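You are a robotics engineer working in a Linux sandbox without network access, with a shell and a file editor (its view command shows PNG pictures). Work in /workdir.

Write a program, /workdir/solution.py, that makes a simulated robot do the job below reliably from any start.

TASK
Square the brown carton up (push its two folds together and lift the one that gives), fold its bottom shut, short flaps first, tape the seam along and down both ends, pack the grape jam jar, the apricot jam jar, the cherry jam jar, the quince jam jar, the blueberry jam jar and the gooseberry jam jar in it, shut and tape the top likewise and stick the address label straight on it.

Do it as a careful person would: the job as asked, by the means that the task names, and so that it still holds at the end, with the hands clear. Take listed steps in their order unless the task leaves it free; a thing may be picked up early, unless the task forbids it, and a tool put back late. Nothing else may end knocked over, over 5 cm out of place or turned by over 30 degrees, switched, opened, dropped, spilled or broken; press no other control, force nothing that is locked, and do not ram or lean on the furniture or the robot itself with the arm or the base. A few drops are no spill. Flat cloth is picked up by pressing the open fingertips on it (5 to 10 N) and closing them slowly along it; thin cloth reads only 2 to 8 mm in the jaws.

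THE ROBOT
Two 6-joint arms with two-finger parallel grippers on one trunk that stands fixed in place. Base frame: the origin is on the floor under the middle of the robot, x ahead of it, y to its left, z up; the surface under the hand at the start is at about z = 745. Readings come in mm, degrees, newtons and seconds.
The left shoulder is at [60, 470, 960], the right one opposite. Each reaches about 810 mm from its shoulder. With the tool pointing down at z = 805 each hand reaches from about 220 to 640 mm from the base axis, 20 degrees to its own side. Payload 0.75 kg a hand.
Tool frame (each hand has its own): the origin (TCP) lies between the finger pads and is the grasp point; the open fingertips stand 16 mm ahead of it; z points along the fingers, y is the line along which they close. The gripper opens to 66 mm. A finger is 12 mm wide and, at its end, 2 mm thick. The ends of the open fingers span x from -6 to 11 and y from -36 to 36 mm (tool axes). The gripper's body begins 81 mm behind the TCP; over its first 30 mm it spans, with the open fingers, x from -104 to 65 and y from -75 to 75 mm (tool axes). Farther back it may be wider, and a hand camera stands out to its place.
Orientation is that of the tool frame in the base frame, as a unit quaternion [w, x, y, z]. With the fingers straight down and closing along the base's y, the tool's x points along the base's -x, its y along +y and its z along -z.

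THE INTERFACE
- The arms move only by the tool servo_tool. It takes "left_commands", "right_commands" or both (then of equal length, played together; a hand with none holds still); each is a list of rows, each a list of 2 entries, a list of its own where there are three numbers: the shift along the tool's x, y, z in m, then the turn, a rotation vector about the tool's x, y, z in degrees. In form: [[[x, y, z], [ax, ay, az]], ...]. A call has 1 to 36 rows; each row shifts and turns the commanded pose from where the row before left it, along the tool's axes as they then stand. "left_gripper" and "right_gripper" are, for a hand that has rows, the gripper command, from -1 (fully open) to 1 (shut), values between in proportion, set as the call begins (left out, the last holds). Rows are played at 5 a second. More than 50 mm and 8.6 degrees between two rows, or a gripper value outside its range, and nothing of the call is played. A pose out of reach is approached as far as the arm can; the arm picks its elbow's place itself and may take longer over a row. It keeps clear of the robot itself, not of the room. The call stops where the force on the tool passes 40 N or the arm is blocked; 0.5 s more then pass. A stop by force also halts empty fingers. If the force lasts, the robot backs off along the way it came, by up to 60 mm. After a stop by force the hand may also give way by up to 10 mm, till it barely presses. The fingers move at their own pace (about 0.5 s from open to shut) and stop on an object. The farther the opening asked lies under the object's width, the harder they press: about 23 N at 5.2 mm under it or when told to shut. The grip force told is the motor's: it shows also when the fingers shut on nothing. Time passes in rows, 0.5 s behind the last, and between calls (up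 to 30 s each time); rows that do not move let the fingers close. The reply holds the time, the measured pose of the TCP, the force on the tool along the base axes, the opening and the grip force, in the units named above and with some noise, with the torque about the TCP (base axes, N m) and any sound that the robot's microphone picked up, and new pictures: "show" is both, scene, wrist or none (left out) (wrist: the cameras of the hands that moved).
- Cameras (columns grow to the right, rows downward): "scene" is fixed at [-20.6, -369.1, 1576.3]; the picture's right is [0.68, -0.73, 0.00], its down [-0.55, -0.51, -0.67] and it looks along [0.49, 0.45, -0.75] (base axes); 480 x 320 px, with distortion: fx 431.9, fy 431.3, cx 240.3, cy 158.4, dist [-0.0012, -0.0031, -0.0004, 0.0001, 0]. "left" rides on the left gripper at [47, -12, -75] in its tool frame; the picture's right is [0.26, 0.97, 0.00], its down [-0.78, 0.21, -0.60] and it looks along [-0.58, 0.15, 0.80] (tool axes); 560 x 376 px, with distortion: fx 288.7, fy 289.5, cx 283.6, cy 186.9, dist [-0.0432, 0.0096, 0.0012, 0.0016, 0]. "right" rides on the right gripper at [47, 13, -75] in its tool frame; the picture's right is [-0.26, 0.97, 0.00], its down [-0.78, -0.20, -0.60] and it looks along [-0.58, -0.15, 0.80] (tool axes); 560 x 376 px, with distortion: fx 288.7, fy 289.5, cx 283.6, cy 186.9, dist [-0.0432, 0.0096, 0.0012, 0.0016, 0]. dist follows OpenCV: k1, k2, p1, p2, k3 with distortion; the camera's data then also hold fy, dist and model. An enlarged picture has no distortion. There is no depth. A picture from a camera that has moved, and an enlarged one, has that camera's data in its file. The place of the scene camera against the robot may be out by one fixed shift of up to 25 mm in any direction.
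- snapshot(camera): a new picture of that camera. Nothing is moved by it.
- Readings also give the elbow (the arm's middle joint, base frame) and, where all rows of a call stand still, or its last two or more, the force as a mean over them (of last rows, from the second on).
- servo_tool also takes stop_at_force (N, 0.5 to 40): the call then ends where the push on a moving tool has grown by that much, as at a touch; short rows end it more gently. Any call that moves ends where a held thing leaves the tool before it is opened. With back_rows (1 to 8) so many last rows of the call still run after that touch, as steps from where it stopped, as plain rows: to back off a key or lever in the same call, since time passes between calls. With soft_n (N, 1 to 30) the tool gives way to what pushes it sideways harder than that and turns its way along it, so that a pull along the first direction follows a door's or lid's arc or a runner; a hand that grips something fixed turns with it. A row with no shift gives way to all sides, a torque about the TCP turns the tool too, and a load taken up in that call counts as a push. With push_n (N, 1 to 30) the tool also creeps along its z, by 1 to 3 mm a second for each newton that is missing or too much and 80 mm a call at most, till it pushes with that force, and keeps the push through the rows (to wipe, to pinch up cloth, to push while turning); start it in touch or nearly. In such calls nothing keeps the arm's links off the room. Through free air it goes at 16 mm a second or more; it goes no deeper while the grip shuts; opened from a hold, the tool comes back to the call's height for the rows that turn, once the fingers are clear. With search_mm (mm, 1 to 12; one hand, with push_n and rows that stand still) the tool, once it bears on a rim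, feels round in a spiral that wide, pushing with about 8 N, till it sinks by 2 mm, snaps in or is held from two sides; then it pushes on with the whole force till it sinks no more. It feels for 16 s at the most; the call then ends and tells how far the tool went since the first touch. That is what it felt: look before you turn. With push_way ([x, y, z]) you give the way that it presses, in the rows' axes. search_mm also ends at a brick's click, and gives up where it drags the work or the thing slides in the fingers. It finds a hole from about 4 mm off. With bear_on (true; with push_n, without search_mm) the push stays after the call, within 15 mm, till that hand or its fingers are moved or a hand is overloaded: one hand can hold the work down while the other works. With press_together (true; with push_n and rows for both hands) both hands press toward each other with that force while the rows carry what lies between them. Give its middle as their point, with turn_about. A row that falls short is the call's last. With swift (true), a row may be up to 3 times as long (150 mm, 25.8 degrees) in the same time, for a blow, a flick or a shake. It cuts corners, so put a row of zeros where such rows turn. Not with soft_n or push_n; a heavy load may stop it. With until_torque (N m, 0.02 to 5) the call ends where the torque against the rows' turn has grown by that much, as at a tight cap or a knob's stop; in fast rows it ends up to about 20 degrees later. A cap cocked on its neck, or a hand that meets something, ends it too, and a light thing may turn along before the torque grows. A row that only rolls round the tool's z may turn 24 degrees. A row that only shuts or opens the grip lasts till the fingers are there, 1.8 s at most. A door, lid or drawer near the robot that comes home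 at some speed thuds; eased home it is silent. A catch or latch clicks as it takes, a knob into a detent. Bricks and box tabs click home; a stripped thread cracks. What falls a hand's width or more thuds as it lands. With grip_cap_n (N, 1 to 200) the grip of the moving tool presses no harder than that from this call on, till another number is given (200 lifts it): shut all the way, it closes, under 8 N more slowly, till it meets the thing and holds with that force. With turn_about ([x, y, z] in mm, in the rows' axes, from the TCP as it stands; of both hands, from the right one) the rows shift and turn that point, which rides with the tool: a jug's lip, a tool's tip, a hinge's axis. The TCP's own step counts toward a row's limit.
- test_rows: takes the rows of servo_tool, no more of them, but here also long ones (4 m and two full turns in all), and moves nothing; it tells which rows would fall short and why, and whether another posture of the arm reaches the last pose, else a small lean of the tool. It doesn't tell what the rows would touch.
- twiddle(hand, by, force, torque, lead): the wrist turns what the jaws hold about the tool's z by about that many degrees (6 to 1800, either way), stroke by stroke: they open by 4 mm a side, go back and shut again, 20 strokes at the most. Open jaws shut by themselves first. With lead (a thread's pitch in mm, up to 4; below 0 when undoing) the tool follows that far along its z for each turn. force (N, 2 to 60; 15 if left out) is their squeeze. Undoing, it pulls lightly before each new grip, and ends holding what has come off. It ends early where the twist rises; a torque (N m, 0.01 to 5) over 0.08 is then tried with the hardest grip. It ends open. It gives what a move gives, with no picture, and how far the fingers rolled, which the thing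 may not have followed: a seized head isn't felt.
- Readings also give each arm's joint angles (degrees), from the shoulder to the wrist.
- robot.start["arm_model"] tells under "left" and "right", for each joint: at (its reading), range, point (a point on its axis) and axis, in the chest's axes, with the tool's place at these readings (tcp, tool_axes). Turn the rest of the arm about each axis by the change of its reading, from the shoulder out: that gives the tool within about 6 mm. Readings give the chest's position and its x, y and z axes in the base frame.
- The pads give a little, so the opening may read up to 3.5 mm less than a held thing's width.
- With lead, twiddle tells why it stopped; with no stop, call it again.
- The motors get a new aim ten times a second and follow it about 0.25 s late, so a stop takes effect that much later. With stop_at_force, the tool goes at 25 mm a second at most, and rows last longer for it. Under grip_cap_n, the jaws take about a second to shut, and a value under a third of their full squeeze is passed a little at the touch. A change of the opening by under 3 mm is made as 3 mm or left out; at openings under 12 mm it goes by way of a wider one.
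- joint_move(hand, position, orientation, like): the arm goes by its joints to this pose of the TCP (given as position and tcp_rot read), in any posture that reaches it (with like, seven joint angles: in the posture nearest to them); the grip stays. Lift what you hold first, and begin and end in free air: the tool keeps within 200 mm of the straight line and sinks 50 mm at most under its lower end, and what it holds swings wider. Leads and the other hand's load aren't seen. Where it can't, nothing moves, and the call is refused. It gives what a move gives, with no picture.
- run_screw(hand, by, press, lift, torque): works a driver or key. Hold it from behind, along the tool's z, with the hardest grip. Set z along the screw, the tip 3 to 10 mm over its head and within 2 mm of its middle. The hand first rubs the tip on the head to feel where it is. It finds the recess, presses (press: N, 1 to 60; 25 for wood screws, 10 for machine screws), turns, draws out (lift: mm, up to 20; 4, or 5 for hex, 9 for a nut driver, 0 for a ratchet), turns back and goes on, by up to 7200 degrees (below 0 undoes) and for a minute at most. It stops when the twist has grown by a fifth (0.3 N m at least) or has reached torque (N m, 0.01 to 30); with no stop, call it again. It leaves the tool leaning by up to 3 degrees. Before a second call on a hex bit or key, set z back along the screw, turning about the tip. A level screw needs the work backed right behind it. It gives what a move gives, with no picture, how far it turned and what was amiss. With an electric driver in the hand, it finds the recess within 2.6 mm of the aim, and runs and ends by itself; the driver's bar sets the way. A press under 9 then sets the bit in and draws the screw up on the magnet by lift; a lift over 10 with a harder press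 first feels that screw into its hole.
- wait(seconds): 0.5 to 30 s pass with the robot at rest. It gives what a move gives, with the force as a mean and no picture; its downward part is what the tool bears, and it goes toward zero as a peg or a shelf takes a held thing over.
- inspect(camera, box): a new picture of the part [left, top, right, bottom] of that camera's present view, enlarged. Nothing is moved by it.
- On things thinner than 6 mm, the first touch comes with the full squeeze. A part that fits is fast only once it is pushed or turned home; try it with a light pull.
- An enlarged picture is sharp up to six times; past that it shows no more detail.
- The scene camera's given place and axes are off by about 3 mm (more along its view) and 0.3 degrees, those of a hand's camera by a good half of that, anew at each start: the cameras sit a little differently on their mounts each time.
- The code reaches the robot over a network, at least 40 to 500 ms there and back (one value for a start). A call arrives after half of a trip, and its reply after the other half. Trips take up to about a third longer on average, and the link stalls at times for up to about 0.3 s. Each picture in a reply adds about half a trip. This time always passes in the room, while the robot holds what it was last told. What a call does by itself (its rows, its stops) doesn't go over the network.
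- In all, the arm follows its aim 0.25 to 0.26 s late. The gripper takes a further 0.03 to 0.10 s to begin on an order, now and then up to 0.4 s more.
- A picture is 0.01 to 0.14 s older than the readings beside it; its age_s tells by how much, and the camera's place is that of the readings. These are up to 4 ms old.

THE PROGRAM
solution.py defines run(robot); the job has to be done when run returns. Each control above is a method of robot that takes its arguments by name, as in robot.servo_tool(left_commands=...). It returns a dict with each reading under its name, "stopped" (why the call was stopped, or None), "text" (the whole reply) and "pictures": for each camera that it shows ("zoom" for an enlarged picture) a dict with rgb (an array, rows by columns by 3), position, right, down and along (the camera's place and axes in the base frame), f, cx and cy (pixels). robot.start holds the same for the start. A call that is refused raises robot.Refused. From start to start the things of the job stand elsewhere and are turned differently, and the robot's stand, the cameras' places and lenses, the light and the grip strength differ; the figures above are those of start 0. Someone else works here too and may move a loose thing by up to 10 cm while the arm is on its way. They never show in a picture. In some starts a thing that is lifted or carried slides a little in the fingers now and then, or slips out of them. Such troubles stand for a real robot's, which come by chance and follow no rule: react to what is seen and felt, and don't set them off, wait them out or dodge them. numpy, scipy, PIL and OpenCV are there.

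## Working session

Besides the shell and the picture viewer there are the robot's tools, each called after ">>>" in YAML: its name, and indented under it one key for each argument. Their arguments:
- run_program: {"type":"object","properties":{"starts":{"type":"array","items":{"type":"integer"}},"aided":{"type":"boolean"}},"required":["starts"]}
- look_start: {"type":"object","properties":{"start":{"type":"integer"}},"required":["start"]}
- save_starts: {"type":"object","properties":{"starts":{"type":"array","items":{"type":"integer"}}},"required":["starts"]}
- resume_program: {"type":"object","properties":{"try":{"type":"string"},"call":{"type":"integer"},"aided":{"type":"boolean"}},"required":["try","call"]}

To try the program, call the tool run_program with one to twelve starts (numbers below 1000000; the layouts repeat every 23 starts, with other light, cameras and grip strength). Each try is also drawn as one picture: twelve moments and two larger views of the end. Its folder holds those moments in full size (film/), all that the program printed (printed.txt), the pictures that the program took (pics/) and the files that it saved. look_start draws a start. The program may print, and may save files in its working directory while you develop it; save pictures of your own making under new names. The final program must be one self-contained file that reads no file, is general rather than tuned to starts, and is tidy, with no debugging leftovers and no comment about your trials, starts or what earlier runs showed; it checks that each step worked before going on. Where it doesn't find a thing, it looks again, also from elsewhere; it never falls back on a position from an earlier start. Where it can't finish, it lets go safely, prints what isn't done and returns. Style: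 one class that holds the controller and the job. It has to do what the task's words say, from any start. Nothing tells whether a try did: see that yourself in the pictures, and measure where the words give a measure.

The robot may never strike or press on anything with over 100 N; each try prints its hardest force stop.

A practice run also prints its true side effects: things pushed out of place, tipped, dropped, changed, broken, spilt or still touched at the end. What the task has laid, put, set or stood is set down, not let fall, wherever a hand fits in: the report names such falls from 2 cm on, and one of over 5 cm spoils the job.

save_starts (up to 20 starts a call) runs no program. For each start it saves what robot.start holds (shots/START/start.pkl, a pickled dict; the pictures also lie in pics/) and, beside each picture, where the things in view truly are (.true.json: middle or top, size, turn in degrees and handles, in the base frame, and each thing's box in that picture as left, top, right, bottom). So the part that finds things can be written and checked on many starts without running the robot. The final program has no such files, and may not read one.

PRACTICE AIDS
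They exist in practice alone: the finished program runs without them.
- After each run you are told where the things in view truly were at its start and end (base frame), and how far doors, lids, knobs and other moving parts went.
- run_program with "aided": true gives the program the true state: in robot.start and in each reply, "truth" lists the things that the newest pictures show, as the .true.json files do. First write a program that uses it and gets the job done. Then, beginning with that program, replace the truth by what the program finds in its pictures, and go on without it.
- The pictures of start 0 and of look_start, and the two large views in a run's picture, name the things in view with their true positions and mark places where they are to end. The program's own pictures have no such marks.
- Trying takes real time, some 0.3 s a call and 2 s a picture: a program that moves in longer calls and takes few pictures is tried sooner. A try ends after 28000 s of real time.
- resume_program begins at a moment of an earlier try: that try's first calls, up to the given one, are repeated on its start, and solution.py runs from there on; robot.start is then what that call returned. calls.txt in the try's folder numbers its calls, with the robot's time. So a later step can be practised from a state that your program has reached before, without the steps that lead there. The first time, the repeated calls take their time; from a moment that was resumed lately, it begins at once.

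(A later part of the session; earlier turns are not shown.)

```bash
cd /workdir && cat dev.py sk.py gun.py dry.py mk.sh show.sh
```

```text
import pickle, traceback, copy, time, os, glob
np.set_printoptions(precision=1,suppress=True,linewidth=250)
class Dev(Packer):
    SKIP=('robot','last','f','LOG','ST','n','picked')
    def __init__(s,robot):
        s.f=open('log.txt','w'); s.LOG=[]; s.ST={}; s.n=0; s.T={}
        super().__init__(robot); s.scene=robot.start['pictures'].get('scene'); s.absorb(robot.start)
        if 'RESUME' in globals():
            n,S=pickle.load(open('/workdir/runs/'+RESUME[0]+'/st.pkl','rb'))[RESUME[1]]; s.__dict__.update(S); s.n=n
    def absorb(s,r):
        for t in r.get('truth') or []: s.T[t['name'].replace('brown carton ','')]=t
    def mark(s,name):
        s.ST[name]=(s.n,copy.deepcopy({k:v for k,v in s.__dict__.items() if k not in s.SKIP and not callable(v)})); pickle.dump(s.ST,open('st.pkl','wb')); s.note('MARK',name,'call',s.n)
    def note(s,*a): print(*a,file=s.f,flush=True)
    def call(s,tool,**a):
        r=super().call(tool,**a); s.n+=1; s.absorb(r)
        s.LOG.append((s.n,tool,{k:v for k,v in a.items() if 'commands' not in k},r,dict(s.q),dict(s.offset),dict(s.mount))); return r
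    def rep(s,tag,hands,r,want):
        o=f"{s.n} {tag} t{s.last['t']:.0f}"
        for h in hands:
            p,R=s.measured(h); o+=f" |{h[0]} {p.round()} e{(p-want[h][0]).round(1)} r{np.linalg.norm(rotvec(R@want[h][1].T)):.0f} F{np.array(r[h+'_ft_force']).round()} w{r[h+'_gripper_width']:.0f}"
        if r.get('stopped'): o+=' STOP '+r['stopped'][:130]
        for k in r:
            if k not in('text','truth','pictures','stopped','t','arm_model') and not k.startswith(('left_','right_','chest','left joints','right joints','stopped in')): o+=f' [{k}: {r[k]}]'
        o=o.replace('. ',' ').replace('.]',']').replace('-0 ','0 ').replace('-0]','0]')
        while '  ' in o: o=o.replace('  ',' ')
        s.note(o.replace('[ ','['))
    def play(s,paths,*a,**k):
        for h,v in paths.items():
            if s.track(h,v,s.q[h]) is None:
                q=s.q[h]
                for i,(p,R) in enumerate(v):
                    q2=ik(h,p,R,q)
                    if q2 is None or margin(q2-s.offset[h])<1.5: s.note('UNREACH',h,i,len(v),p,q,q2); break
                    q=q2
        r=super().play(paths,*a,**k); s.rep('play',paths,r,{h:v[-1] if v else s.aim(h) for h,v in paths.items()}); return r
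    def swing(s,h,q):
        r=super().swing(h,q); s.rep('swing',[h],r,{h:fk(h,q)}); 
        if abs(s.read_joints(h)+s.offset[h]-q).max()>5: s.note('   POSTURE',q,s.read_joints(h))
        return r
    def obstacles(s): return s.fixed+s.extra
    def world(s,start):
        import sys; sys.path.insert(0,'/workdir'); import lay; L=lay.layout(start)
        f=lambda k,lo,hi: block(lo,hi,vec(*L[k][0],745),rot(EZ,L[k][1]))
        s.fixed=[PLATFORM,block((0,-900,700),(900,900,745)),f('feeder',(-60,-84,0),(60,59,76)),f('board',(-135,-90,0),(135,90,10)),f('board',(-117,-72,0),(117,72,68)),block((0,-300,0),(20,300,400),vec(640,0,745),rot(EY,20))]; s.extra=[]
    def carton(s):
        """middle, axes from the truth of the front wall and a flap"""
        r=s.call('snapshot',camera='scene'); s.state(r=r); T={t['name'].replace('brown carton ',''):t for t in r['truth']}
        W={k:vec(*T[n]['centre']) for k,n in(('f','brown carton'),('k','back wall'),('l','left wall'),('r','right wall')) if n in T}
        Z=-vec(*[T[n] for n in('back wall','left wall','right wall') if n in T][0]['axis'])
        if 'f' in W and 'k' in W: M=(W['f']+W['k'])/2; X=np.cross(W['f']-W['k'],Z)
        else: M=(W['l']+W['r'])/2; X=W['r']-W['l']
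        return M,frame(Z,x=X)
    def state(s,cam='scene',r=None):
        if r is None: r=s.call('snapshot',camera=cam)
        o=''
        for t in sorted(r.get('truth') or [],key=lambda t:t['name']):
            n=t['name'].replace('brown carton ','')
            if 'now' in t and (abs(t['now'])<0.6 or n=='back wall' and 'left wall' in str(r['truth'])): continue
            if 'now' in t: o+=f" {''.join(w[0] for w in n.split()) if n[0]!='b' else 'k'+''.join(w[0] for w in n.split()[1:])}={t['now']:g}"
            elif n in('brown carton',) or 'tape' in n and 'gun' not in n: o+=f" {n[-6:]}:{[int(x) for x in t.get('centre',t.get('top'))]} y{t.get('yaw')} t{t.get('tilt')}"
        s.note('   STATE',o); return r
    def zoom(s,P,half,cam='scene',c=None):
        c=c or s.scene
        X=np.array([c['right'],c['down'],c['along']])@(np.array(P,float)-c['position']); u=c['cx']+c['f']*X[0]/X[2]; v=c['cy']+c['f']*X[1]/X[2]; w=c['f']*half/X[2]
        h_,w_=c['rgb'].shape[:2]
        r=s.call('inspect',camera=cam,box=[int(max(0,u-1.5*w)),int(max(0,v-w)),int(min(w_,u+1.5*w)),int(min(h_,v+w))]); s.state(r=r); return r
    def cached_cal(s,start):
        for h,v in zip(HANDS,pickle.load(open('/workdir/cal.pkl','rb'))[start]):
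            s.offset[h],s.mount[h]=v[:6],v[6:]; s.resync(h)
def run(robot):
    b=Dev(robot)
    try: job(b)
    except Exception: b.note(traceback.format_exc()); print('EXC')
    pickle.dump(b.LOG,open('log.pkl','wb'))
def heading(az,el,x=None,y=None): return frame(rot(EZ,az)@rot(EY,el)@EX,x=x,y=y)
def wzoom(b,hand,P,half):
    """enlarged wrist picture round base point P"""
    p,R=b.measured(hand); sg=-SIDE[hand]
    C=p+R@(vec(47,-12*sg,-75)+b.mount[hand][:3]); A=R@np.array([[.26*sg,.97,0],[-.78,.2*sg,-.6],[-.58,.15*sg,.8]]).T
    X=(vec(*P)-C)@A; u=283.6+289*X[0]/X[2]; v=187+289*X[1]/X[2]; w=289*half/X[2]
    return b.call('inspect',camera=hand,box=[int(max(0,u-1.5*w)),int(max(0,v-w)),int(min(560,u+1.5*w)),int(min(376,v+w))])
def tip(d,P,t,x):
    t=np.radians(t); z=d*np.sin(t)-EZ*np.cos(t); R=frame(z,x=x); return P-16*z,R
def both(b,l,r,step=30,**k): return b.play({'left':b.line(b.aim('left'),l,step),'right':b.line(b.aim('right'),r,step)},**k)
def cam_at(hand,P,dist,az,el):
    """tool pose with the camera dist from P, looking along azimuth az, el degrees down; P lies 18 deg above the picture's middle"""
    d=rot(EZ,az)@rot(EY,el)@EX
    R=down(az,-(90-el)+20); return vec(*P)-dist*d-R@vec(47,-12*(1 if hand=='left' else -1),-75),R
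WALLS=('front','right','back','left')
def cmodel(A,R,th):
    """per wall: middle, way, inner normal. R columns: u (A to D), w (to the top), n"""
    u,w,n=R.T; s=u*cos(th)+n*sin(th); P=[A,A+200*u,A+200*u+140*s,A+140*s,A]; out={}
    for k,name in enumerate(WALLS):
        d=unit(P[k+1]-P[k]); m=np.cross(d,w); out[name]=((P[k]+P[k+1])/2-1.75*m,d,m,P[k],P[k+1])
    return out
def cfit(b,cams=('scene',),say=True,r=None):
    T={}
    for cam in ([None] if r else [])+list(cams if not r else ()):
        for t in (r if cam is None else b.call('snapshot',camera=cam)).get('truth') or []: T[t['name'].replace('brown carton ','')]=t
    fl={n:t for n,t in T.items() if n.endswith('flap')}
    def res(x):
        R=rot(x[3:6],1); M=cmodel(x[:3],R,x[6]); o=[]
        for n,t in T.items():
            if n=='brown carton': o+=list(M['front'][0]-t['centre'])
            elif n.endswith('wall'): o+=list(M[n.split()[0]][0]-t['centre'])+list(30*(-R[:,1]-t['axis']))+[2*((180-x[6] if n[0]=='b' else x[6])-t['now'])]
            elif n in fl:
                c,d,m,_,_=M[n.split()[0]]; sg=1 if 'top' in n else -1; h=48.5 if n[0] in 'fb' else 44.5; pv=c+sg*h*R[:,1]
                o+=list(pv-t['pivot'])+list(0.5*(pv+35.5*(sg*R[:,1]*cos(t['now'])+m*sin(t['now']))-t['centre']))+list(30*(sg*d-t['axis']))
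        return np.array(o)
    if len(res(np.zeros(7)))<12: b.note('   FIT few',list(T)); return getattr(b,'fit',None)
    s=min((least_squares(res,np.r_[300,0,750,v,th]) for v in ([0,0,0],[-90,0,0],[90,0,0],[0,0,100]) for th in(10,80)),key=lambda s:s.cost)
    R=rot(s.x[3:6],1); b.fit=s.x[:3],R,s.x[6]; b.flaps={**getattr(b,'flaps',{}),**{n:t['now'] for n,t in fl.items()}}
    if say: b.note('   FIT A',s.x[:3].round(1),'u',(np.degrees([np.arctan2(R[1,0],R[0,0]),np.arcsin(R[2,0])])).round(1),'w',R[:,1].round(2).tolist(),f'th {s.x[6]:.1f} rms {np.sqrt(np.mean(s.fun**2)):.1f}',' '.join(f"{n[0] if n[0]!='b' else 'k'}{n.split()[1][0]}={t['now']:.0f}" for n,t in sorted(fl.items()) if abs(t['now'])>0.9),[(n,t.get('centre')) for n,t in T.items() if 'tape' in n and 'gun' not in n] or '')
    return b.fit
def squeeze_pose(M,out,half,up,alpha,cam,over=0):
    R=frame(-(out*cos(alpha)+up*sin(alpha)),x=cam*up)
    return M+out*(half-over)-16*R[:,2]-(3+6*np.sign(R[:,0]@-out))*R[:,0],R
def carry(b,M0,A0,M1,A1,axis,spot,bottom=70,top=70,over=11):
    """axis: index of the squeezed local axis; spot: local contact offset"""
    half=(LONG,SHORT)[axis]; corners=skin(carton_boxes(np.zeros(3),np.eye(3),bottom,top)[0],999)
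    v=rotvec(A1@A0.T); n=max(4,int(np.linalg.norm(v)/5),int(np.linalg.norm(M1-M0)/15)); path=[(M0,A0)]
    for t in np.linspace(0,1,n+1):
        A=rot(v,t)@A0; M=M0+(M1-M0)*t; M[2]=745+12-(corners@A.T)[:,2].min(); path.append((M,A))
    path.append((M1+4*EZ,A1)); path.append((M1-2*EZ,A1))
    b.note('carton room',min(gaps(M+skin(carton_boxes(np.zeros(3),np.eye(3),bottom,top)[0],30)@A.T,b.fixed[:1]+b.fixed[2:]).min() for M,A in path))
    plan={}
    for hand in HANDS:
        o=np.eye(3)[axis]*np.sign((A0+A1)[1,axis])*-SIDE[hand]; best=(-999,)
        for alpha,rho,cam in itertools.product((15,25,35,45,55,65),range(-75,76,15),(1,-1)):
            up=rot(o,rho)@A0.T@EZ
            if (A1@up)[2]<0.2: continue
            f=lambda M,A,ov,up=up,alpha=alpha,cam=cam,o=o:squeeze_pose(M+A@spot,A@o,half,A@up,alpha,cam,ov)
            P=[f(M0,A0,-30)]+[f(M,A,0) for M,A in path[::2]]+[f(M1,A1,0),f(M1,A1,-30)]
            val,Q=ease(hand,P,b.fixed)
            if val>0: val=min(val,*[clearance(hand,q,carton_boxes(M,A,bottom,top),66,60)+15 for q,(M,A) in((Q[1],path[0]),)])
            if val>best[0]: best=(val,Q,f,alpha,rho,cam)
        plan[hand]=best; b.note(hand,best[0],best[3:],best[1][0],best[1][-1])
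    b.extra=carton_boxes(M0,A0,bottom,top)
    for hand in HANDS: b.travel(hand,plan[hand][1][0])
    f={h:plan[h][2] for h in HANDS}
    go=lambda L,step,turn=6,**k:b.play({h:b.line(b.aim(h),[f[h](*a) for a in L],step,turn) for h in HANDS},**k)
    go([(M0,A0,-8)],12,grips={h:66 for h in HANDS}); b.state(r=go([(M0,A0,over)],3,show='scene'))
    k=len(path)//2
    b.state(r=go([(M,A,over) for M,A in path[1:k]],20,show='scene'))
    b.state(r=go([(M,A,over) for M,A in path[k:]],20,show='scene'))
    go([(M1,A1,-5)],3); b.state(r=go([(M1,A1,-35)],10,show='scene'))
    b.extra=carton_boxes(M1,A1,bottom,top)
def hook_pose(P,ex,side,elev,tilt,turn,cam,width=66):
    """lowest inner tip corner of the far finger at P; the hand comes from the given side of the fold"""
    ey=np.cross(EZ,ex)*side
    m=unit(-ex*cos(turn)-ey*sin(turn))*cos(tilt)+EZ*sin(tilt)
    flat=unit(np.cross(EZ,m)); flat*=np.sign(flat@ey); up=np.cross(m,flat); up*=np.sign(up[2])
    back=flat*cos(elev)+up*sin(elev)
    y=m*cos(5)-back*sin(5); z=-(back*cos(5)+m*sin(5))
    R=frame(z,y=cam*y)
    return P-16*z+y*width/2+(6*np.sign(R[2,0])-3)*R[:,0],R
def stop_pose(P,yaw,lean):
    R=down(yaw,-lean); return P-16*R[:,2]+3*R[:,0]+12*sin(max(lean,0))*EZ,R
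def corners(side,width=66): return np.array([[3+x,side*width/2,16] for x in(-6,6)])
def claw(P,inward,side,elev,tilt,turn,cam,width=66):
    """inner pad of one finger faces `inward`; its leading tip corner is at P; the hand leans to `side` (a vector along the fold)"""
    m=(inward*cos(turn)+side*sin(turn))*cos(tilt)+EZ*sin(tilt)
    flat=unit(np.cross(EZ,m)); flat*=np.sign(flat@side); up=np.cross(m,flat); up*=np.sign(up[2])
    back=flat*cos(elev)+up*sin(elev)
    y=m*cos(5)-back*sin(5); R=frame(-(back*cos(5)+m*sin(5)),y=cam*y)
    C=corners(-cam,width)@R.T
    return P-C[np.argmax(C@inward)],R
def flat(b):
    b.state(); t=b.T['inside']; yaw=t['yaw']; Rc=rot(EZ,yaw); c=vec(*t['top'])+Rc@vec(70,42,0); c[2]=745
    b.extra=[block((-170,-119,0),(170,119,13),c,Rc)]; return c,yaw,Rc[:,0],Rc[:,1]
def prod(P,toward,lean,cam):
    """narrow side of the fingertips faces `toward`, leaning back; the leading tip corner is at P. cam=1: the hand camera leads"""
    R=frame(toward*sin(lean)-EZ*cos(lean),x=cam*toward)
    return P-R@(TIP+6*cam*EX),R
def thin(P,toward,lean,x):
    R=frame(toward*sin(lean)-EZ*cos(lean),x=x); return P-R@TIP-1.6*R[:,1]*np.sign(R[:,1]@toward),R
def choose(b,hand,options,make,boxes=None,width=66,start=60,other=False):
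    boxes=b.fixed if boxes is None else boxes; best=(-1e9,None)
    for k,o in enumerate(options):
        val,Q=ease(hand,make(*o),boxes,width,start)
        if other and val>-20: val=min([val]+[arms_apart({**b.q,hand:q})-6 for q in Q])
        val=min(val,12)-0.01*k
        if val>best[0]: best=val,o
        if val>=12-0.01*k: break
    b.note('choose',hand,round(best[0],1),best[1]); return best[1]
def pin_pose(P,toward,az,cam,lean=45):
    t=rot(EZ,az)@toward
    return thin(P-6*abs(sin(az))*toward,t,lean,cam*np.cross(t,EZ))
def tube_boxes(A,R,th,lo=-118.5,hi=118.5):
    return [block((-np.linalg.norm(q-p)/2,-2,lo),(np.linalg.norm(q-p)/2,2,hi),c,np.c_[d,np.cross(R[:,1],d),R[:,1]]) for c,d,m,p,q in cmodel(A,R,th).values()]
def tube_points(th):
    return np.concatenate([skin(x,40) for x in tube_boxes(np.zeros(3),np.eye(3),th)])
def standing(M,yaw,th,up):
    """A and axes of the tube standing at M with u at the yaw; up=+1: top up"""
    u=rot(EZ,yaw)@EX; w=up*EZ; n=np.cross(u,w); A=vec(*M[:2],0)-100*u-70*(u*cos(th)+n*sin(th)); A[2]=745+118.5
    return A,np.c_[u,w,n]
def arch(p0,R0,p1,R1,points,high=90,n=16):
    """poses from one to the other that keep the carried points (tool frame) high over the table in between"""
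    v=rotvec(R1@R0.T); out=[]
    for t in np.linspace(0,1,n+1):
        R=rot(v,t)@R0; p=p0+(p1-p0)*t; p[2]=745+high-(points@R.T)[:,2].min(); out.append((p,R))
    return out+[(p1,R1)]
def diagonal(th): return np.hypot(200+140*cos(th),140*sin(th)),np.degrees(np.arctan2(140*sin(th),200+140*cos(th)))
def cradle(M,az,th,sg,pitch,width,over=0,cam=1,height=138):
    """sg=+1: corner B, which lies toward az from M; tube bottom-up"""
    L,a=diagonal(th); out=sg*(rot(EZ,az-a+th/2)@EX); P=vec(*M[:2],745+height)+sg*(L/2-over)*(rot(EZ,az)@EX)
    P=P+out*(3.5/sin(th/2)-width/2/np.tan(np.radians(th/2)))
    R=frame(-out*cos(pitch)-EZ*sin(pitch),x=-cam*EZ)
    return P-R@(TIP+6*np.sign(R[:,0]@-out)*EX),R
def middle(fit):
    A,R,th=fit; u,w,n=R.T; return A+100*u+70*(u*cos(th)+n*sin(th)),np.degrees(np.arctan2(u[1],u[0]))
def place(b,hand,M1,yaw1):
    A,R,th=cfit(b); M,yaw=middle(b.fit); b.extra=tube_boxes(A,R,th); up=np.sign(R[2,1])
    W=cmodel(A,R,th); k=max(('front','back'),key=lambda k:-SIDE[hand]*W[k][0][1]); c,d,m,_,_=W[k]
    T=rot(EZ,yaw1-yaw); M1=vec(*M1[:2],M[2])
    def path(cam):
        R0=frame(-EZ,x=cam*d); p0=c+70*EZ-3*R0[:,0]; p1=M1+T@(p0-M)
        return [(p0+90*EZ,R0),(p0,R0),(p0+12*EZ,R0),(p1+12*EZ,T@R0),(p1,T@R0),(p1+90*EZ,T@R0)]
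    P=path(*choose(b,hand,[(1,),(-1,)],path))
    b.go(hand,*P); b.move(hand,P[1],grip=50,step=20); b.grip(hand,0); b.move(hand,*P[2:4],step=15); b.move(hand,P[4],step=4); b.grip(hand,30); b.move(hand,P[5])
    cfit(b); b.extra=tube_boxes(*b.fit)
def pusher(P,inward,lean,cam=1):
    """both fingertips side by side, narrow side toward `inward`, leaning back; leading tip corner at P"""
    return prod(P,inward,lean,cam)
def fork(P,i,lean,side,cam,width):
    """outer finger's inner tip edge at P, pushing along i; body leans outward by lean and along i x z by side"""
    R=rot(i,side)@frame(i*sin(lean)-EZ*cos(lean),x=cam*np.cross(i,EZ)); y=R[:,1]*np.sign(R[:,1]@i)
    return P-R@TIP+y*width/2+6*abs(sin(side))*EZ,R
def flap_point(M,i,long,a,r,along=0):
    return M-(70 if long else 100)*i+(48.5 if long else 44.5)*EZ+r*(EZ*cos(a)+i*sin(a))+3.5*(EZ*sin(a)-i*cos(a))+along*np.cross(i,EZ)
def upright(b):
    cfit(b); M,yaw=middle(b.fit); M=M-3.5*EZ; u=rot(EZ,yaw)@EX
    if u[0]<0: u=-u
    return M,u,np.cross(EZ,u)
def pinch_flap(M,i,long,a,back,al,lean,cam,r=32):
    """jaws on the flap that folds along i, at angle a"""
    e=np.cross(i,EZ); H=M-(70 if long else 100)*i+(48.5 if long else 44.5)*EZ; R=frame(e*sin(lean)-EZ*cos(lean),y=cam*i)
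    p=-1.75*i+al*e+r*EZ-R@TIP-back*R[:,2]; T=rot(e,-a); return H+T@p,T@R
def shut(b,M,u,v,start=0,deep=115,crease=True):
    dry=hasattr(b,'dry'); W=44; I={'left':u,'right':-u}
    def go(step=12,grips=None,pushes=None,**L): return cfit(b,r=b.play({h:b.line(b.aim(h),P,step) for h,P in L.items()},grips,pushes,show='scene'))
    g=lambda h,a,r,out,*o:fork(flap_point(M,I[h],0,a,r)-out*I[h],I[h],*o,W)
    o={h:choose(b,h,[(l,s,c) for l in (20,30) for s in (0,10,-10,20,-20,30,-30) for c in (1,-1)],lambda *s:[g(h,*a,*s) for a in((start,95,18),(0,15,0),(45,50,0),(90,50,0),(deep,50,0))]) for h in HANDS}
    f=lambda h,a,r,out=0:g(h,a,r,out,*o[h]); L=lambda *a:[f('left',*x) for x in a]; Rr=lambda *a:[f('right',*x) for x in a]
    for h in HANDS: b.go(h,f(h,start,95,18),f(h,90,50))
    sweep=[(a,54) for a in np.linspace(start,deep,9)]
    go(left=L((start,55,18),(start,55,4)),right=Rr((start,55,18),(start,55,4)),grips={h:W for h in HANDS})
    go(left=L(*sweep)); go(left=L(*sweep[::-1][:6])); go(right=Rr(*sweep)); go(right=Rr(*sweep[::-1][:6],(20,95,10))); b.mark('s')
    l=lambda a,r,out=0:fork(flap_point(M,u,0,a,r)+20*v-out*u,u,35,0,1,0)
    r=lambda a,r,up=0:fork(flap_point(M,-u,0,a,r)-15*v+up*EZ,-u,0,-14,-1,66)
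    go(left=L((20,95,10))); b.go('left',l(20,85),l(90,42)); b.go('right',r(30,90),r(92,66),r(92,67,60))
    go(left=[l(20,85),l(45,50),l(70,44),l(93,42)],grips={'left':0})
    go(right=[r(35,55),r(45,52),r(70,52),r(92,54)],grips={'right':66}); go(right=[r(92,69,-3)],step=5,pushes={'right':-6*EZ}); go(left=[l(70,44),l(45,50),l(10,95,10)]); b.mark('h')
    if crease:
        p=lambda a,back,al,lean,cam:pinch_flap(M,-v,1,a,back,al,lean,cam)
        o=choose(b,'left',[(al,l,c) for al in (70,55) for l in (-55,-45) for c in (1,-1)],lambda *o:[p(a,k,*o) for a,k in((0,70),(0,0),(25,0),(45,0))],other=True)
        l=lambda a,back=0:p(a,back,*o)
        b.go('left',l(0,70),l(45)); b.move('left',l(0),grip=40,step=15); b.note(b.grip('left',0))
        go(left=[l(a) for a in range(5,46,5)],pushes={'left':-8*EZ}); go(left=[l(a) for a in (40,35,30,25)],pushes={'left':0*EZ}); b.grip('left',30); go(left=[l(22,70)])
    def lp(a,r,out,al,side,cam,lean=None):
        R=rot(u,-np.interp(a,(0,90),(28,10)) if lean is None else -lean)@frame(u*sin(side)-EZ*cos(side),y=cam*v); return flap_point(M,-v,1,a,r)+out*v+al*u-R@TIP+6*sin(side)*EZ,R
    o=choose(b,'left',[(al,s,c) for al in (-50,-65) for s in (45,50) for c in (-1,1)],lambda *o:[lp(*a,*o) for a in((0,95,25),(0,60,0),(25,58,0),(48,52,0))],other=True)
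    l=lambda a,r,out=0:lp(a,r,out,*o)
    b.go('left',l(0,95,25),l(90,50)); go(left=[l(0,62,20)],grips={'left':0}); go(left=[l(a,60) for a in (0,8,15,22,30)]+[l(40,55),l(48,52)],step=8); b.note(arms_apart(b.q))
    go(right=[r(92,67,70)],pushes={'right':0*EZ}); b.go('right',(M-150*v+30*u+210*EZ,b.aim('right')[1]))
    go(left=[l(60,50),l(75,48),l(91,45)],step=8,pushes={'left':-20*EZ})
    g=lambda a,r,out,al,*o:fork(flap_point(M,v,1,a,r)-out*v+al*u,v,*o,0)
    o2=choose(b,'right',[(30,s,c) for s in (0,10,-10,20,-20,30,-30) for c in (-1,1)],lambda *s:[g(*a,*s) for a in((0,95,30,0),(0,50,0,0),(45,50,0,0),(90,50,0,45))],other=True)
    f=lambda a,r,out=0,al=0:g(a,r,out,al,*o2)
    b.go('right',f(0,95,30),f(90,50)); go(right=[f(0,60,20)],grips={'right':0}); go(right=[f(a,61) for a in (0,8,15,22,30)],step=8)
    go(right=[f(a,50) for a in (45,60)]+[f(75,52,0,45),f(92,48,0,45)],step=8,pushes={'right':-10*EZ})
    s=lambda up:(lambda p,R:(p+up*EZ,R))(*lp(90,70,0,-15,50,o[2],0))
    go(left=[lp(78,55,0,-15,50,o[2],0)],pushes={'left':0*EZ}); go(left=[s(10)],grips={'left':66},step=4); go(left=[s(-1)],step=4,pushes={'left':-25*EZ}); b.note(arms_apart(b.q))
    go(right=[f(60,55,0,45),f(20,90,20,45)],pushes={'right':0*EZ}); b.M,b.u=M,u
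ROLLER=vec(234.5,-34,0)
def gun_axes(s,psi):
    X=-np.cos(np.radians(psi))*EZ+np.sin(np.radians(psi))*s; Z=np.cross(EZ,s); return np.c_[X,np.cross(Z,X),Z]
def gstate(b,cam='scene'):
    b.T.pop('red tape gun',0); r=b.call('snapshot',camera=cam); g=b.T.get('red tape gun')
    if g:
        p,R=b.measured('right'); Rg=R@b.gR.T; o=p-Rg@b.gp
        b.note('   GUN handle err',(vec(*g['handles'][0])-o)@Rg,'centre',(vec(*g['centre'])-o)@Rg,g['yaw'],g['tilt'],[ (k,v) for k,v in g.items() if k not in('name','centre','size','yaw','tilt','foot_top_z','handles','box')],[t for t in r['truth'] if 'tape' in t['name'] and 'gun' not in t['name']])
def gun_pose(b,P,Rg): return P+Rg@(b.gp-ROLLER),Rg@b.gR
def take_gun(b,G,yaw,pitch=34,x=42):
    Rg=rot(EZ,yaw); b.gp=vec(x,0,-4); b.gR=down(0,-pitch); b.G=G,yaw
    p,R=G+Rg@b.gp,Rg@b.gR
    b.go('right',(p-70*R[:,2],R),(p,R)); b.move('right',(p-35*R[:,2],R),grip=50); b.settle('right',1.5); b.move('right',(p,R),step=10); b.note(b.grip('right',0))
    b.load['right']=(0.62,b.gR.T@(vec(109,28,0)-b.gp))
    b.held['right']=(np.concatenate([skin(block((70,-47,-29),(243,78,29)),30),skin(block((-65,-11,-15),(70,11,15)),40)])-b.gp)@b.gR
    b.shift('right',30*EZ,step=6); b.shift('right',110*EZ); gstate(b,'right')
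    g=b.T.get('red tape gun')
    if g:
        p,R=b.measured('right'); H=(vec(*g['handles'][0])-p)@R; C=(vec(*g['centre'])-p)@R; d=b.gR@(C-H)
        droop=np.degrees(np.arctan2(-d[2],d[0])); b.gR=down(0,-pitch-droop); b.gp=-b.gR@H; b.note('droop',droop,b.gp,d)
def roller(b,r,M,u):
    g=[t for t in r.get('truth') or [] if t['name']=='red tape gun']
    if not g: return
    g=g[0]; H,C=vec(*g['handles'][0]),vec(*g['centre']); Z=b.measured('right')[1]@b.gR.T@EZ; d=unit(C-H); Z=unit(Z-d*(d@Z))
    X=rot(Z,-10.4)@d; P=C+141.5*X-51*np.cross(Z,X); v=np.cross(EZ,u); A=np.c_[u,v,EZ]
    p,R=b.measured('right'); P0=p+R@b.gR.T@(ROLLER-b.gp)
    b.note('      ROLLER',((P-M)@A).round(),'vs model',((P-P0)@A).round(),'psi',round(np.degrees(np.arctan2(-X@u,-X[2]))),'side',round(np.degrees(np.arcsin(X@v)))); return P-P0
def true_right(b):
    o=vec(-1.71,.34,-.31,2.94,1.56,3.67); b.q['right']=b.q['right']+o-b.offset['right']; b.offset['right']=o
    b.gp=vec(47.5,0,-3); b.gR=down(0,-39.7); b.load['right']=(0.62,b.gR.T@(vec(109,28,0)-b.gp))
def taper(b):
    u=b.u; cfit(b); T=middle(b.fit)[0]+52*EZ; ab=b.gR.T@(ROLLER-b.gp)
    at=lambda a,z,psi,v=0:gun_pose(b,T+a*u+z*EZ+v*np.cross(EZ,u),gun_axes(-u,psi))
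    def mv(*L,step=6,F=None,pic=None,**k):
        r=b.move('right',*[at(*a) for a in L],step=step,turn=3,about=ab,pushes=None if F is None else {'right':np.r_[F[0]*u+F[1]*EZ,ab]},**k)
        r=b.zoom(T+L[-1][0]*u*0.8-10*EZ,95) if pic else b.call('snapshot',camera='scene'); roller(b,r,T,u)
    return T,u,np.cross(EZ,u),at,mv
def put_gun(b):
    G,yaw=b.G; Rg=rot(EZ,yaw); p,R=G+Rg@b.gp,Rg@b.gR
    b.go('right',(p+110*EZ,R),(p,R)); b.move('right',(p+20*EZ,R)); b.move('right',(p,R),step=4)
    b.load['right']=NO_LOAD; b.held['right']=(); b.move('right',(p,R),(p,R),(p,R)); b.grip('right',55); b.move('right',(p-60*R[:,2]+20*EZ,R)); gstate(b,'right')
def lathe(b,M0,yaw0,M1,yaw1,force=8):
    corners=skin(carton_boxes(np.zeros(3),np.eye(3),2,70)[0],999); spot=20*EZ
    def box(M,yaw,roll): return M,rot(EZ,yaw)@rot(EY,180+roll)
    def path(way):
        z=TABLE+185; out=[box(M0,yaw0,0),box(vec(*M0[:2],z),yaw0,0)]
        for t in np.linspace(0,1,25)[1:]: out.append(box(vec(*(M0+(M1-M0)*t)[:2],z),yaw0+(yaw1-yaw0)*t,way*180*t))
        return out+[box(M1+15*EZ,yaw1,way*180),box(M1,yaw1,way*180)]
    def pose(hand,M,A,tilt,swing,cam,off=0):
        i=SIDE[hand]*A[:,1]; z=rot(EZ,swing*(hand!=b.spin))@i*cos(tilt)-EZ*sin(tilt)
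        if hand==b.spin: y=cam*rot(i,swing)@A[:,0]; R=frame(z-y*(z@y),y=y)
        else: R=frame(z,x=cam*EZ)
        return M+A@spot-i*(SHORT+off+6*abs(R[:,0]@i))-R@TIP,R
    best=(-999,)
    for b.spin,way in itertools.product(HANDS,(1,-1)):
        P=path(way); plan={}
        for hand in HANDS:
            def make(*o): return [pose(hand,*P[0],*o,30)]+[pose(hand,*x,*o) for x in P]+[pose(hand,*P[-1],*o,30)]
            vals=[]
            for o in itertools.product((40,30,50,60),(0,-15,15,-30,30),(1,-1)):
                w=66*(hand==b.spin); val,Q=ease(hand,make(*o),b.fixed,w,30)
                if val>0: val=min([val]+[clearance(hand,q,carton_boxes(*x,2,70),w,70) for q,x in zip(Q[1:-1],P)])
                vals.append((min(val,10)-0.01*len(vals),o,Q))
            plan[hand]=max(vals,key=lambda x:x[0])
        val=min(plan[h][0] for h in HANDS); b.note(way,[(round(plan[h][0]),plan[h][1]) for h in HANDS])
        if val>best[0]: best=val,P,plan,b.spin
    _,P,plan,b.spin=best; b.extra=carton_boxes(*P[0],2,70)
    for h in HANDS: b.travel(h,plan[h][2][0])
    def go(L,step,off=0,F=None,**k):
        return cfit(b,r=b.play({h:[pose(h,*x,*plan[h][1],off) for x in L] for h in HANDS},pushes=F is not None and {h:SIDE[h]*F*L[-1][1][:,1] for h in HANDS} or None,show='scene',**k))
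    def legs(a,c,n): return [(a[0]+(c[0]-a[0])*t,rot(rotvec(c[1]@a[1].T),t)@a[1]) for t in np.arange(1,n+1)/n]
    b.play({h:b.line(b.aim(h),[pose(h,*P[0],*plan[h][1],4)],8) for h in HANDS},{h:66*(h==b.spin) for h in HANDS})
    go([P[0]]*5,0,F=force); b.zoom(M0,120); b.call('snapshot',camera='left'); b.call('snapshot',camera='right')
    for x in legs(P[0],P[1],8)[:4]: go([x]*2,0,F=force)
    if b.fit[0][2]<870 and not hasattr(b,'dry'): return
    go(legs(P[0],P[1],8)[4:],0,F=force)
    S=[x for a,c in zip(P[1:-3],P[2:-2]) for x in legs(a,c,2)]
    for k in range(0,48,16): go(S[k:k+16],0,F=force)
    go(legs(P[-3],P[-2],7)+legs(P[-2],P[-1],5),0,F=force); go([P[-1]]*5,0,F=0,off=3)
    b.play({h:b.line(b.aim(h),[pose(h,*P[-1],*plan[h][1],30)],8) for h in HANDS}); cfit(b); b.extra=carton_boxes(*P[-1],2,70)
def tape(b,G,yaw):
    true_right(b); b.load['right']=NO_LOAD; take_gun(b,G,yaw,x=46); b.load['right']=(0.62,b.gR.T@(vec(109,28,0)-b.gp)); b.mark('g')
    T,u,v,at,mv=taper(b); p=-19; T-=2*EZ
    b.go('right',at(135,50,p),at(135,-40,p),at(0,12,-25),at(-115,-50,-50)); mv((135,-38,p),step=15); e=roller(b,b.call('snapshot',camera='right'),T,u); e is None or T.__isub__(e); mv((135,-38,p),step=15); b.mark('t0')
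    mv((121,-40,p),step=4); mv((116,-40,p),(116,-40,p),step=2,F=(-7,0),pic=1)
    mv((116,-10,p),step=5); mv((116,4,p),(109,16,p),step=4,F=(-1,0)); mv((92,17,p),step=5,F=(0,0))
    mv((92,12,p),(92,12,p),step=2,F=(0,-12)); mv((50,12,p),step=8,pic=1); b.mark('t1')
    p0,R0=b.aim('left'); R=max((frame(-v*sin(45)-EZ*cos(45),y=cam*u) for cam in (1,-1)),key=lambda R:ease('left',[(T+52*v,R)])[0])
    side=lambda z:(T+52*v-15*u+(z+3)*EZ-R@TIP,R)
    b.move('left',(p0+25*EZ-20*u,R0),pushes={'left':0*EZ},step=12); b.go('left',side(30),side(0)); b.move('left',side(0),step=8); b.move('left',side(-1),side(-1),pushes={'left':-25*EZ})
    mv((-40,12,-25),(-95,12,-40),step=10); b.mark('t2')
    mv((-108,12,-45),step=4,F=(-2,-8),pic=1); mv((-122,8,-50),(-126,-4,-55),step=4,F=(0,0))
    mv((-122,-14,-58),(-116,-14,-58),step=2,F=(6,0),pic=1); mv((-116,-35,-58),step=5); mv((-114,-42,-55),step=3,F=(8,0),pic=1)
    mv((-114,-42,-48),(-114,-42,-36)); mv((-130,-42,-36),F=(0,0),pic=1); mv((-150,-30,-36),(-150,30,-36))
    b.move('left',(b.aim('left')[0]+60*EZ,None),pushes={'left':0*EZ}); put_gun(b); b.zoom(T,150); b.mark('t3')
"""kinematic dry run of solution.py from its RESUME point"""
import pickle,os,sys,copy,numpy as np
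sys.path.insert(0,'/workdir'); os.makedirs('/tmp/dry',exist_ok=True); os.chdir('/tmp/dry')
import solution as S
from scipy.spatial.transform import Rotation
n,_=pickle.load(open(f'/workdir/runs/{S.RESUME[0]}/st.pkl','rb'))[S.RESUME[1]]
L=[e for e in pickle.load(open(f'/workdir/runs/{S.RESUME[0]}/log.pkl','rb')) if e[0]<=n]
class Fake:
    class Refused(Exception): pass
    def __init__(s):
        s.start=dict([e[3] for e in L if 'left_position' in e[3]][-1]); s.r=dict(s.start)
        pics=[e[3] for e in L if e[3].get('truth')]; s.truth=pics[-1]['truth'] if pics else []
        sc=[e[3]['pictures']['scene'] for e in L if 'scene' in e[3].get('pictures',{})]; s.start['pictures']={'scene':sc[-1]} if sc else {}; s.b=None
    def reply(s,a={}):
        b=s.b
        for h in S.HANDS:
            q=b.q[h]-b.offset[h]
            if a.get('hand')==h and 'like' in a: q=np.delete(a['like'],2)
            p,R=S.fk(h,q); x,y,z,w=Rotation.from_matrix(R).as_quat()
            s.r.update({h+'_position':p,h+'_tcp_rot':[w,x,y,z],h+'_joint angles':np.insert(q,2,0)})
            if h+'_gripper' in a: s.r[h+'_gripper_width']=33*(1-a[h+'_gripper'])
        return dict(s.r,stopped=None,text='',truth=s.truth,pictures={})
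    def __getattr__(s,k): return lambda **a:s.reply(a)
f=Fake(); b=S.Dev(f); f.b=b; b.dry=True
b.rep=lambda *a:None; S.cfit=lambda b,*a,**k:b.fit
try: S.job(b); print('dry ok')
except Exception:
    import traceback; print(''.join(traceback.format_exc().splitlines(True)[3:5]+traceback.format_exc().splitlines(True)[-1:]))
print(''.join(l for l in open('log.txt') if 'STATE' not in l and 'GUN' not in l and 'MARK' not in l)[-1500:].replace('\n',' ; '))
#!/bin/sh
cd /workdir; (sed '/^def run(robot)/,$d' core.py; cat dev.py "$@") > solution.py; python3 -m py_compile solution.py
#!/bin/sh
# show.sh [cols] [scale] [glob]
rm -f /workdir/v/a.png; D=$(ls -dt /workdir/runs/* | head -1); echo $D; date +%H:%M; cut -c1-250 $D/log.txt | sed 's/ w \[[^]]*\]//; s/ rms 0.[0-9]//' | grep -v "${X:-zzzz}" | tail -${N:-60}; python3 /workdir/mont.py /workdir/v/a.png ${1:-3} ${2:-1} $(ls $D/pics/${3:-*zoom}.png 2>/dev/null| grep -v /000_ | tail -${K:-12}) 2>/dev/null
```

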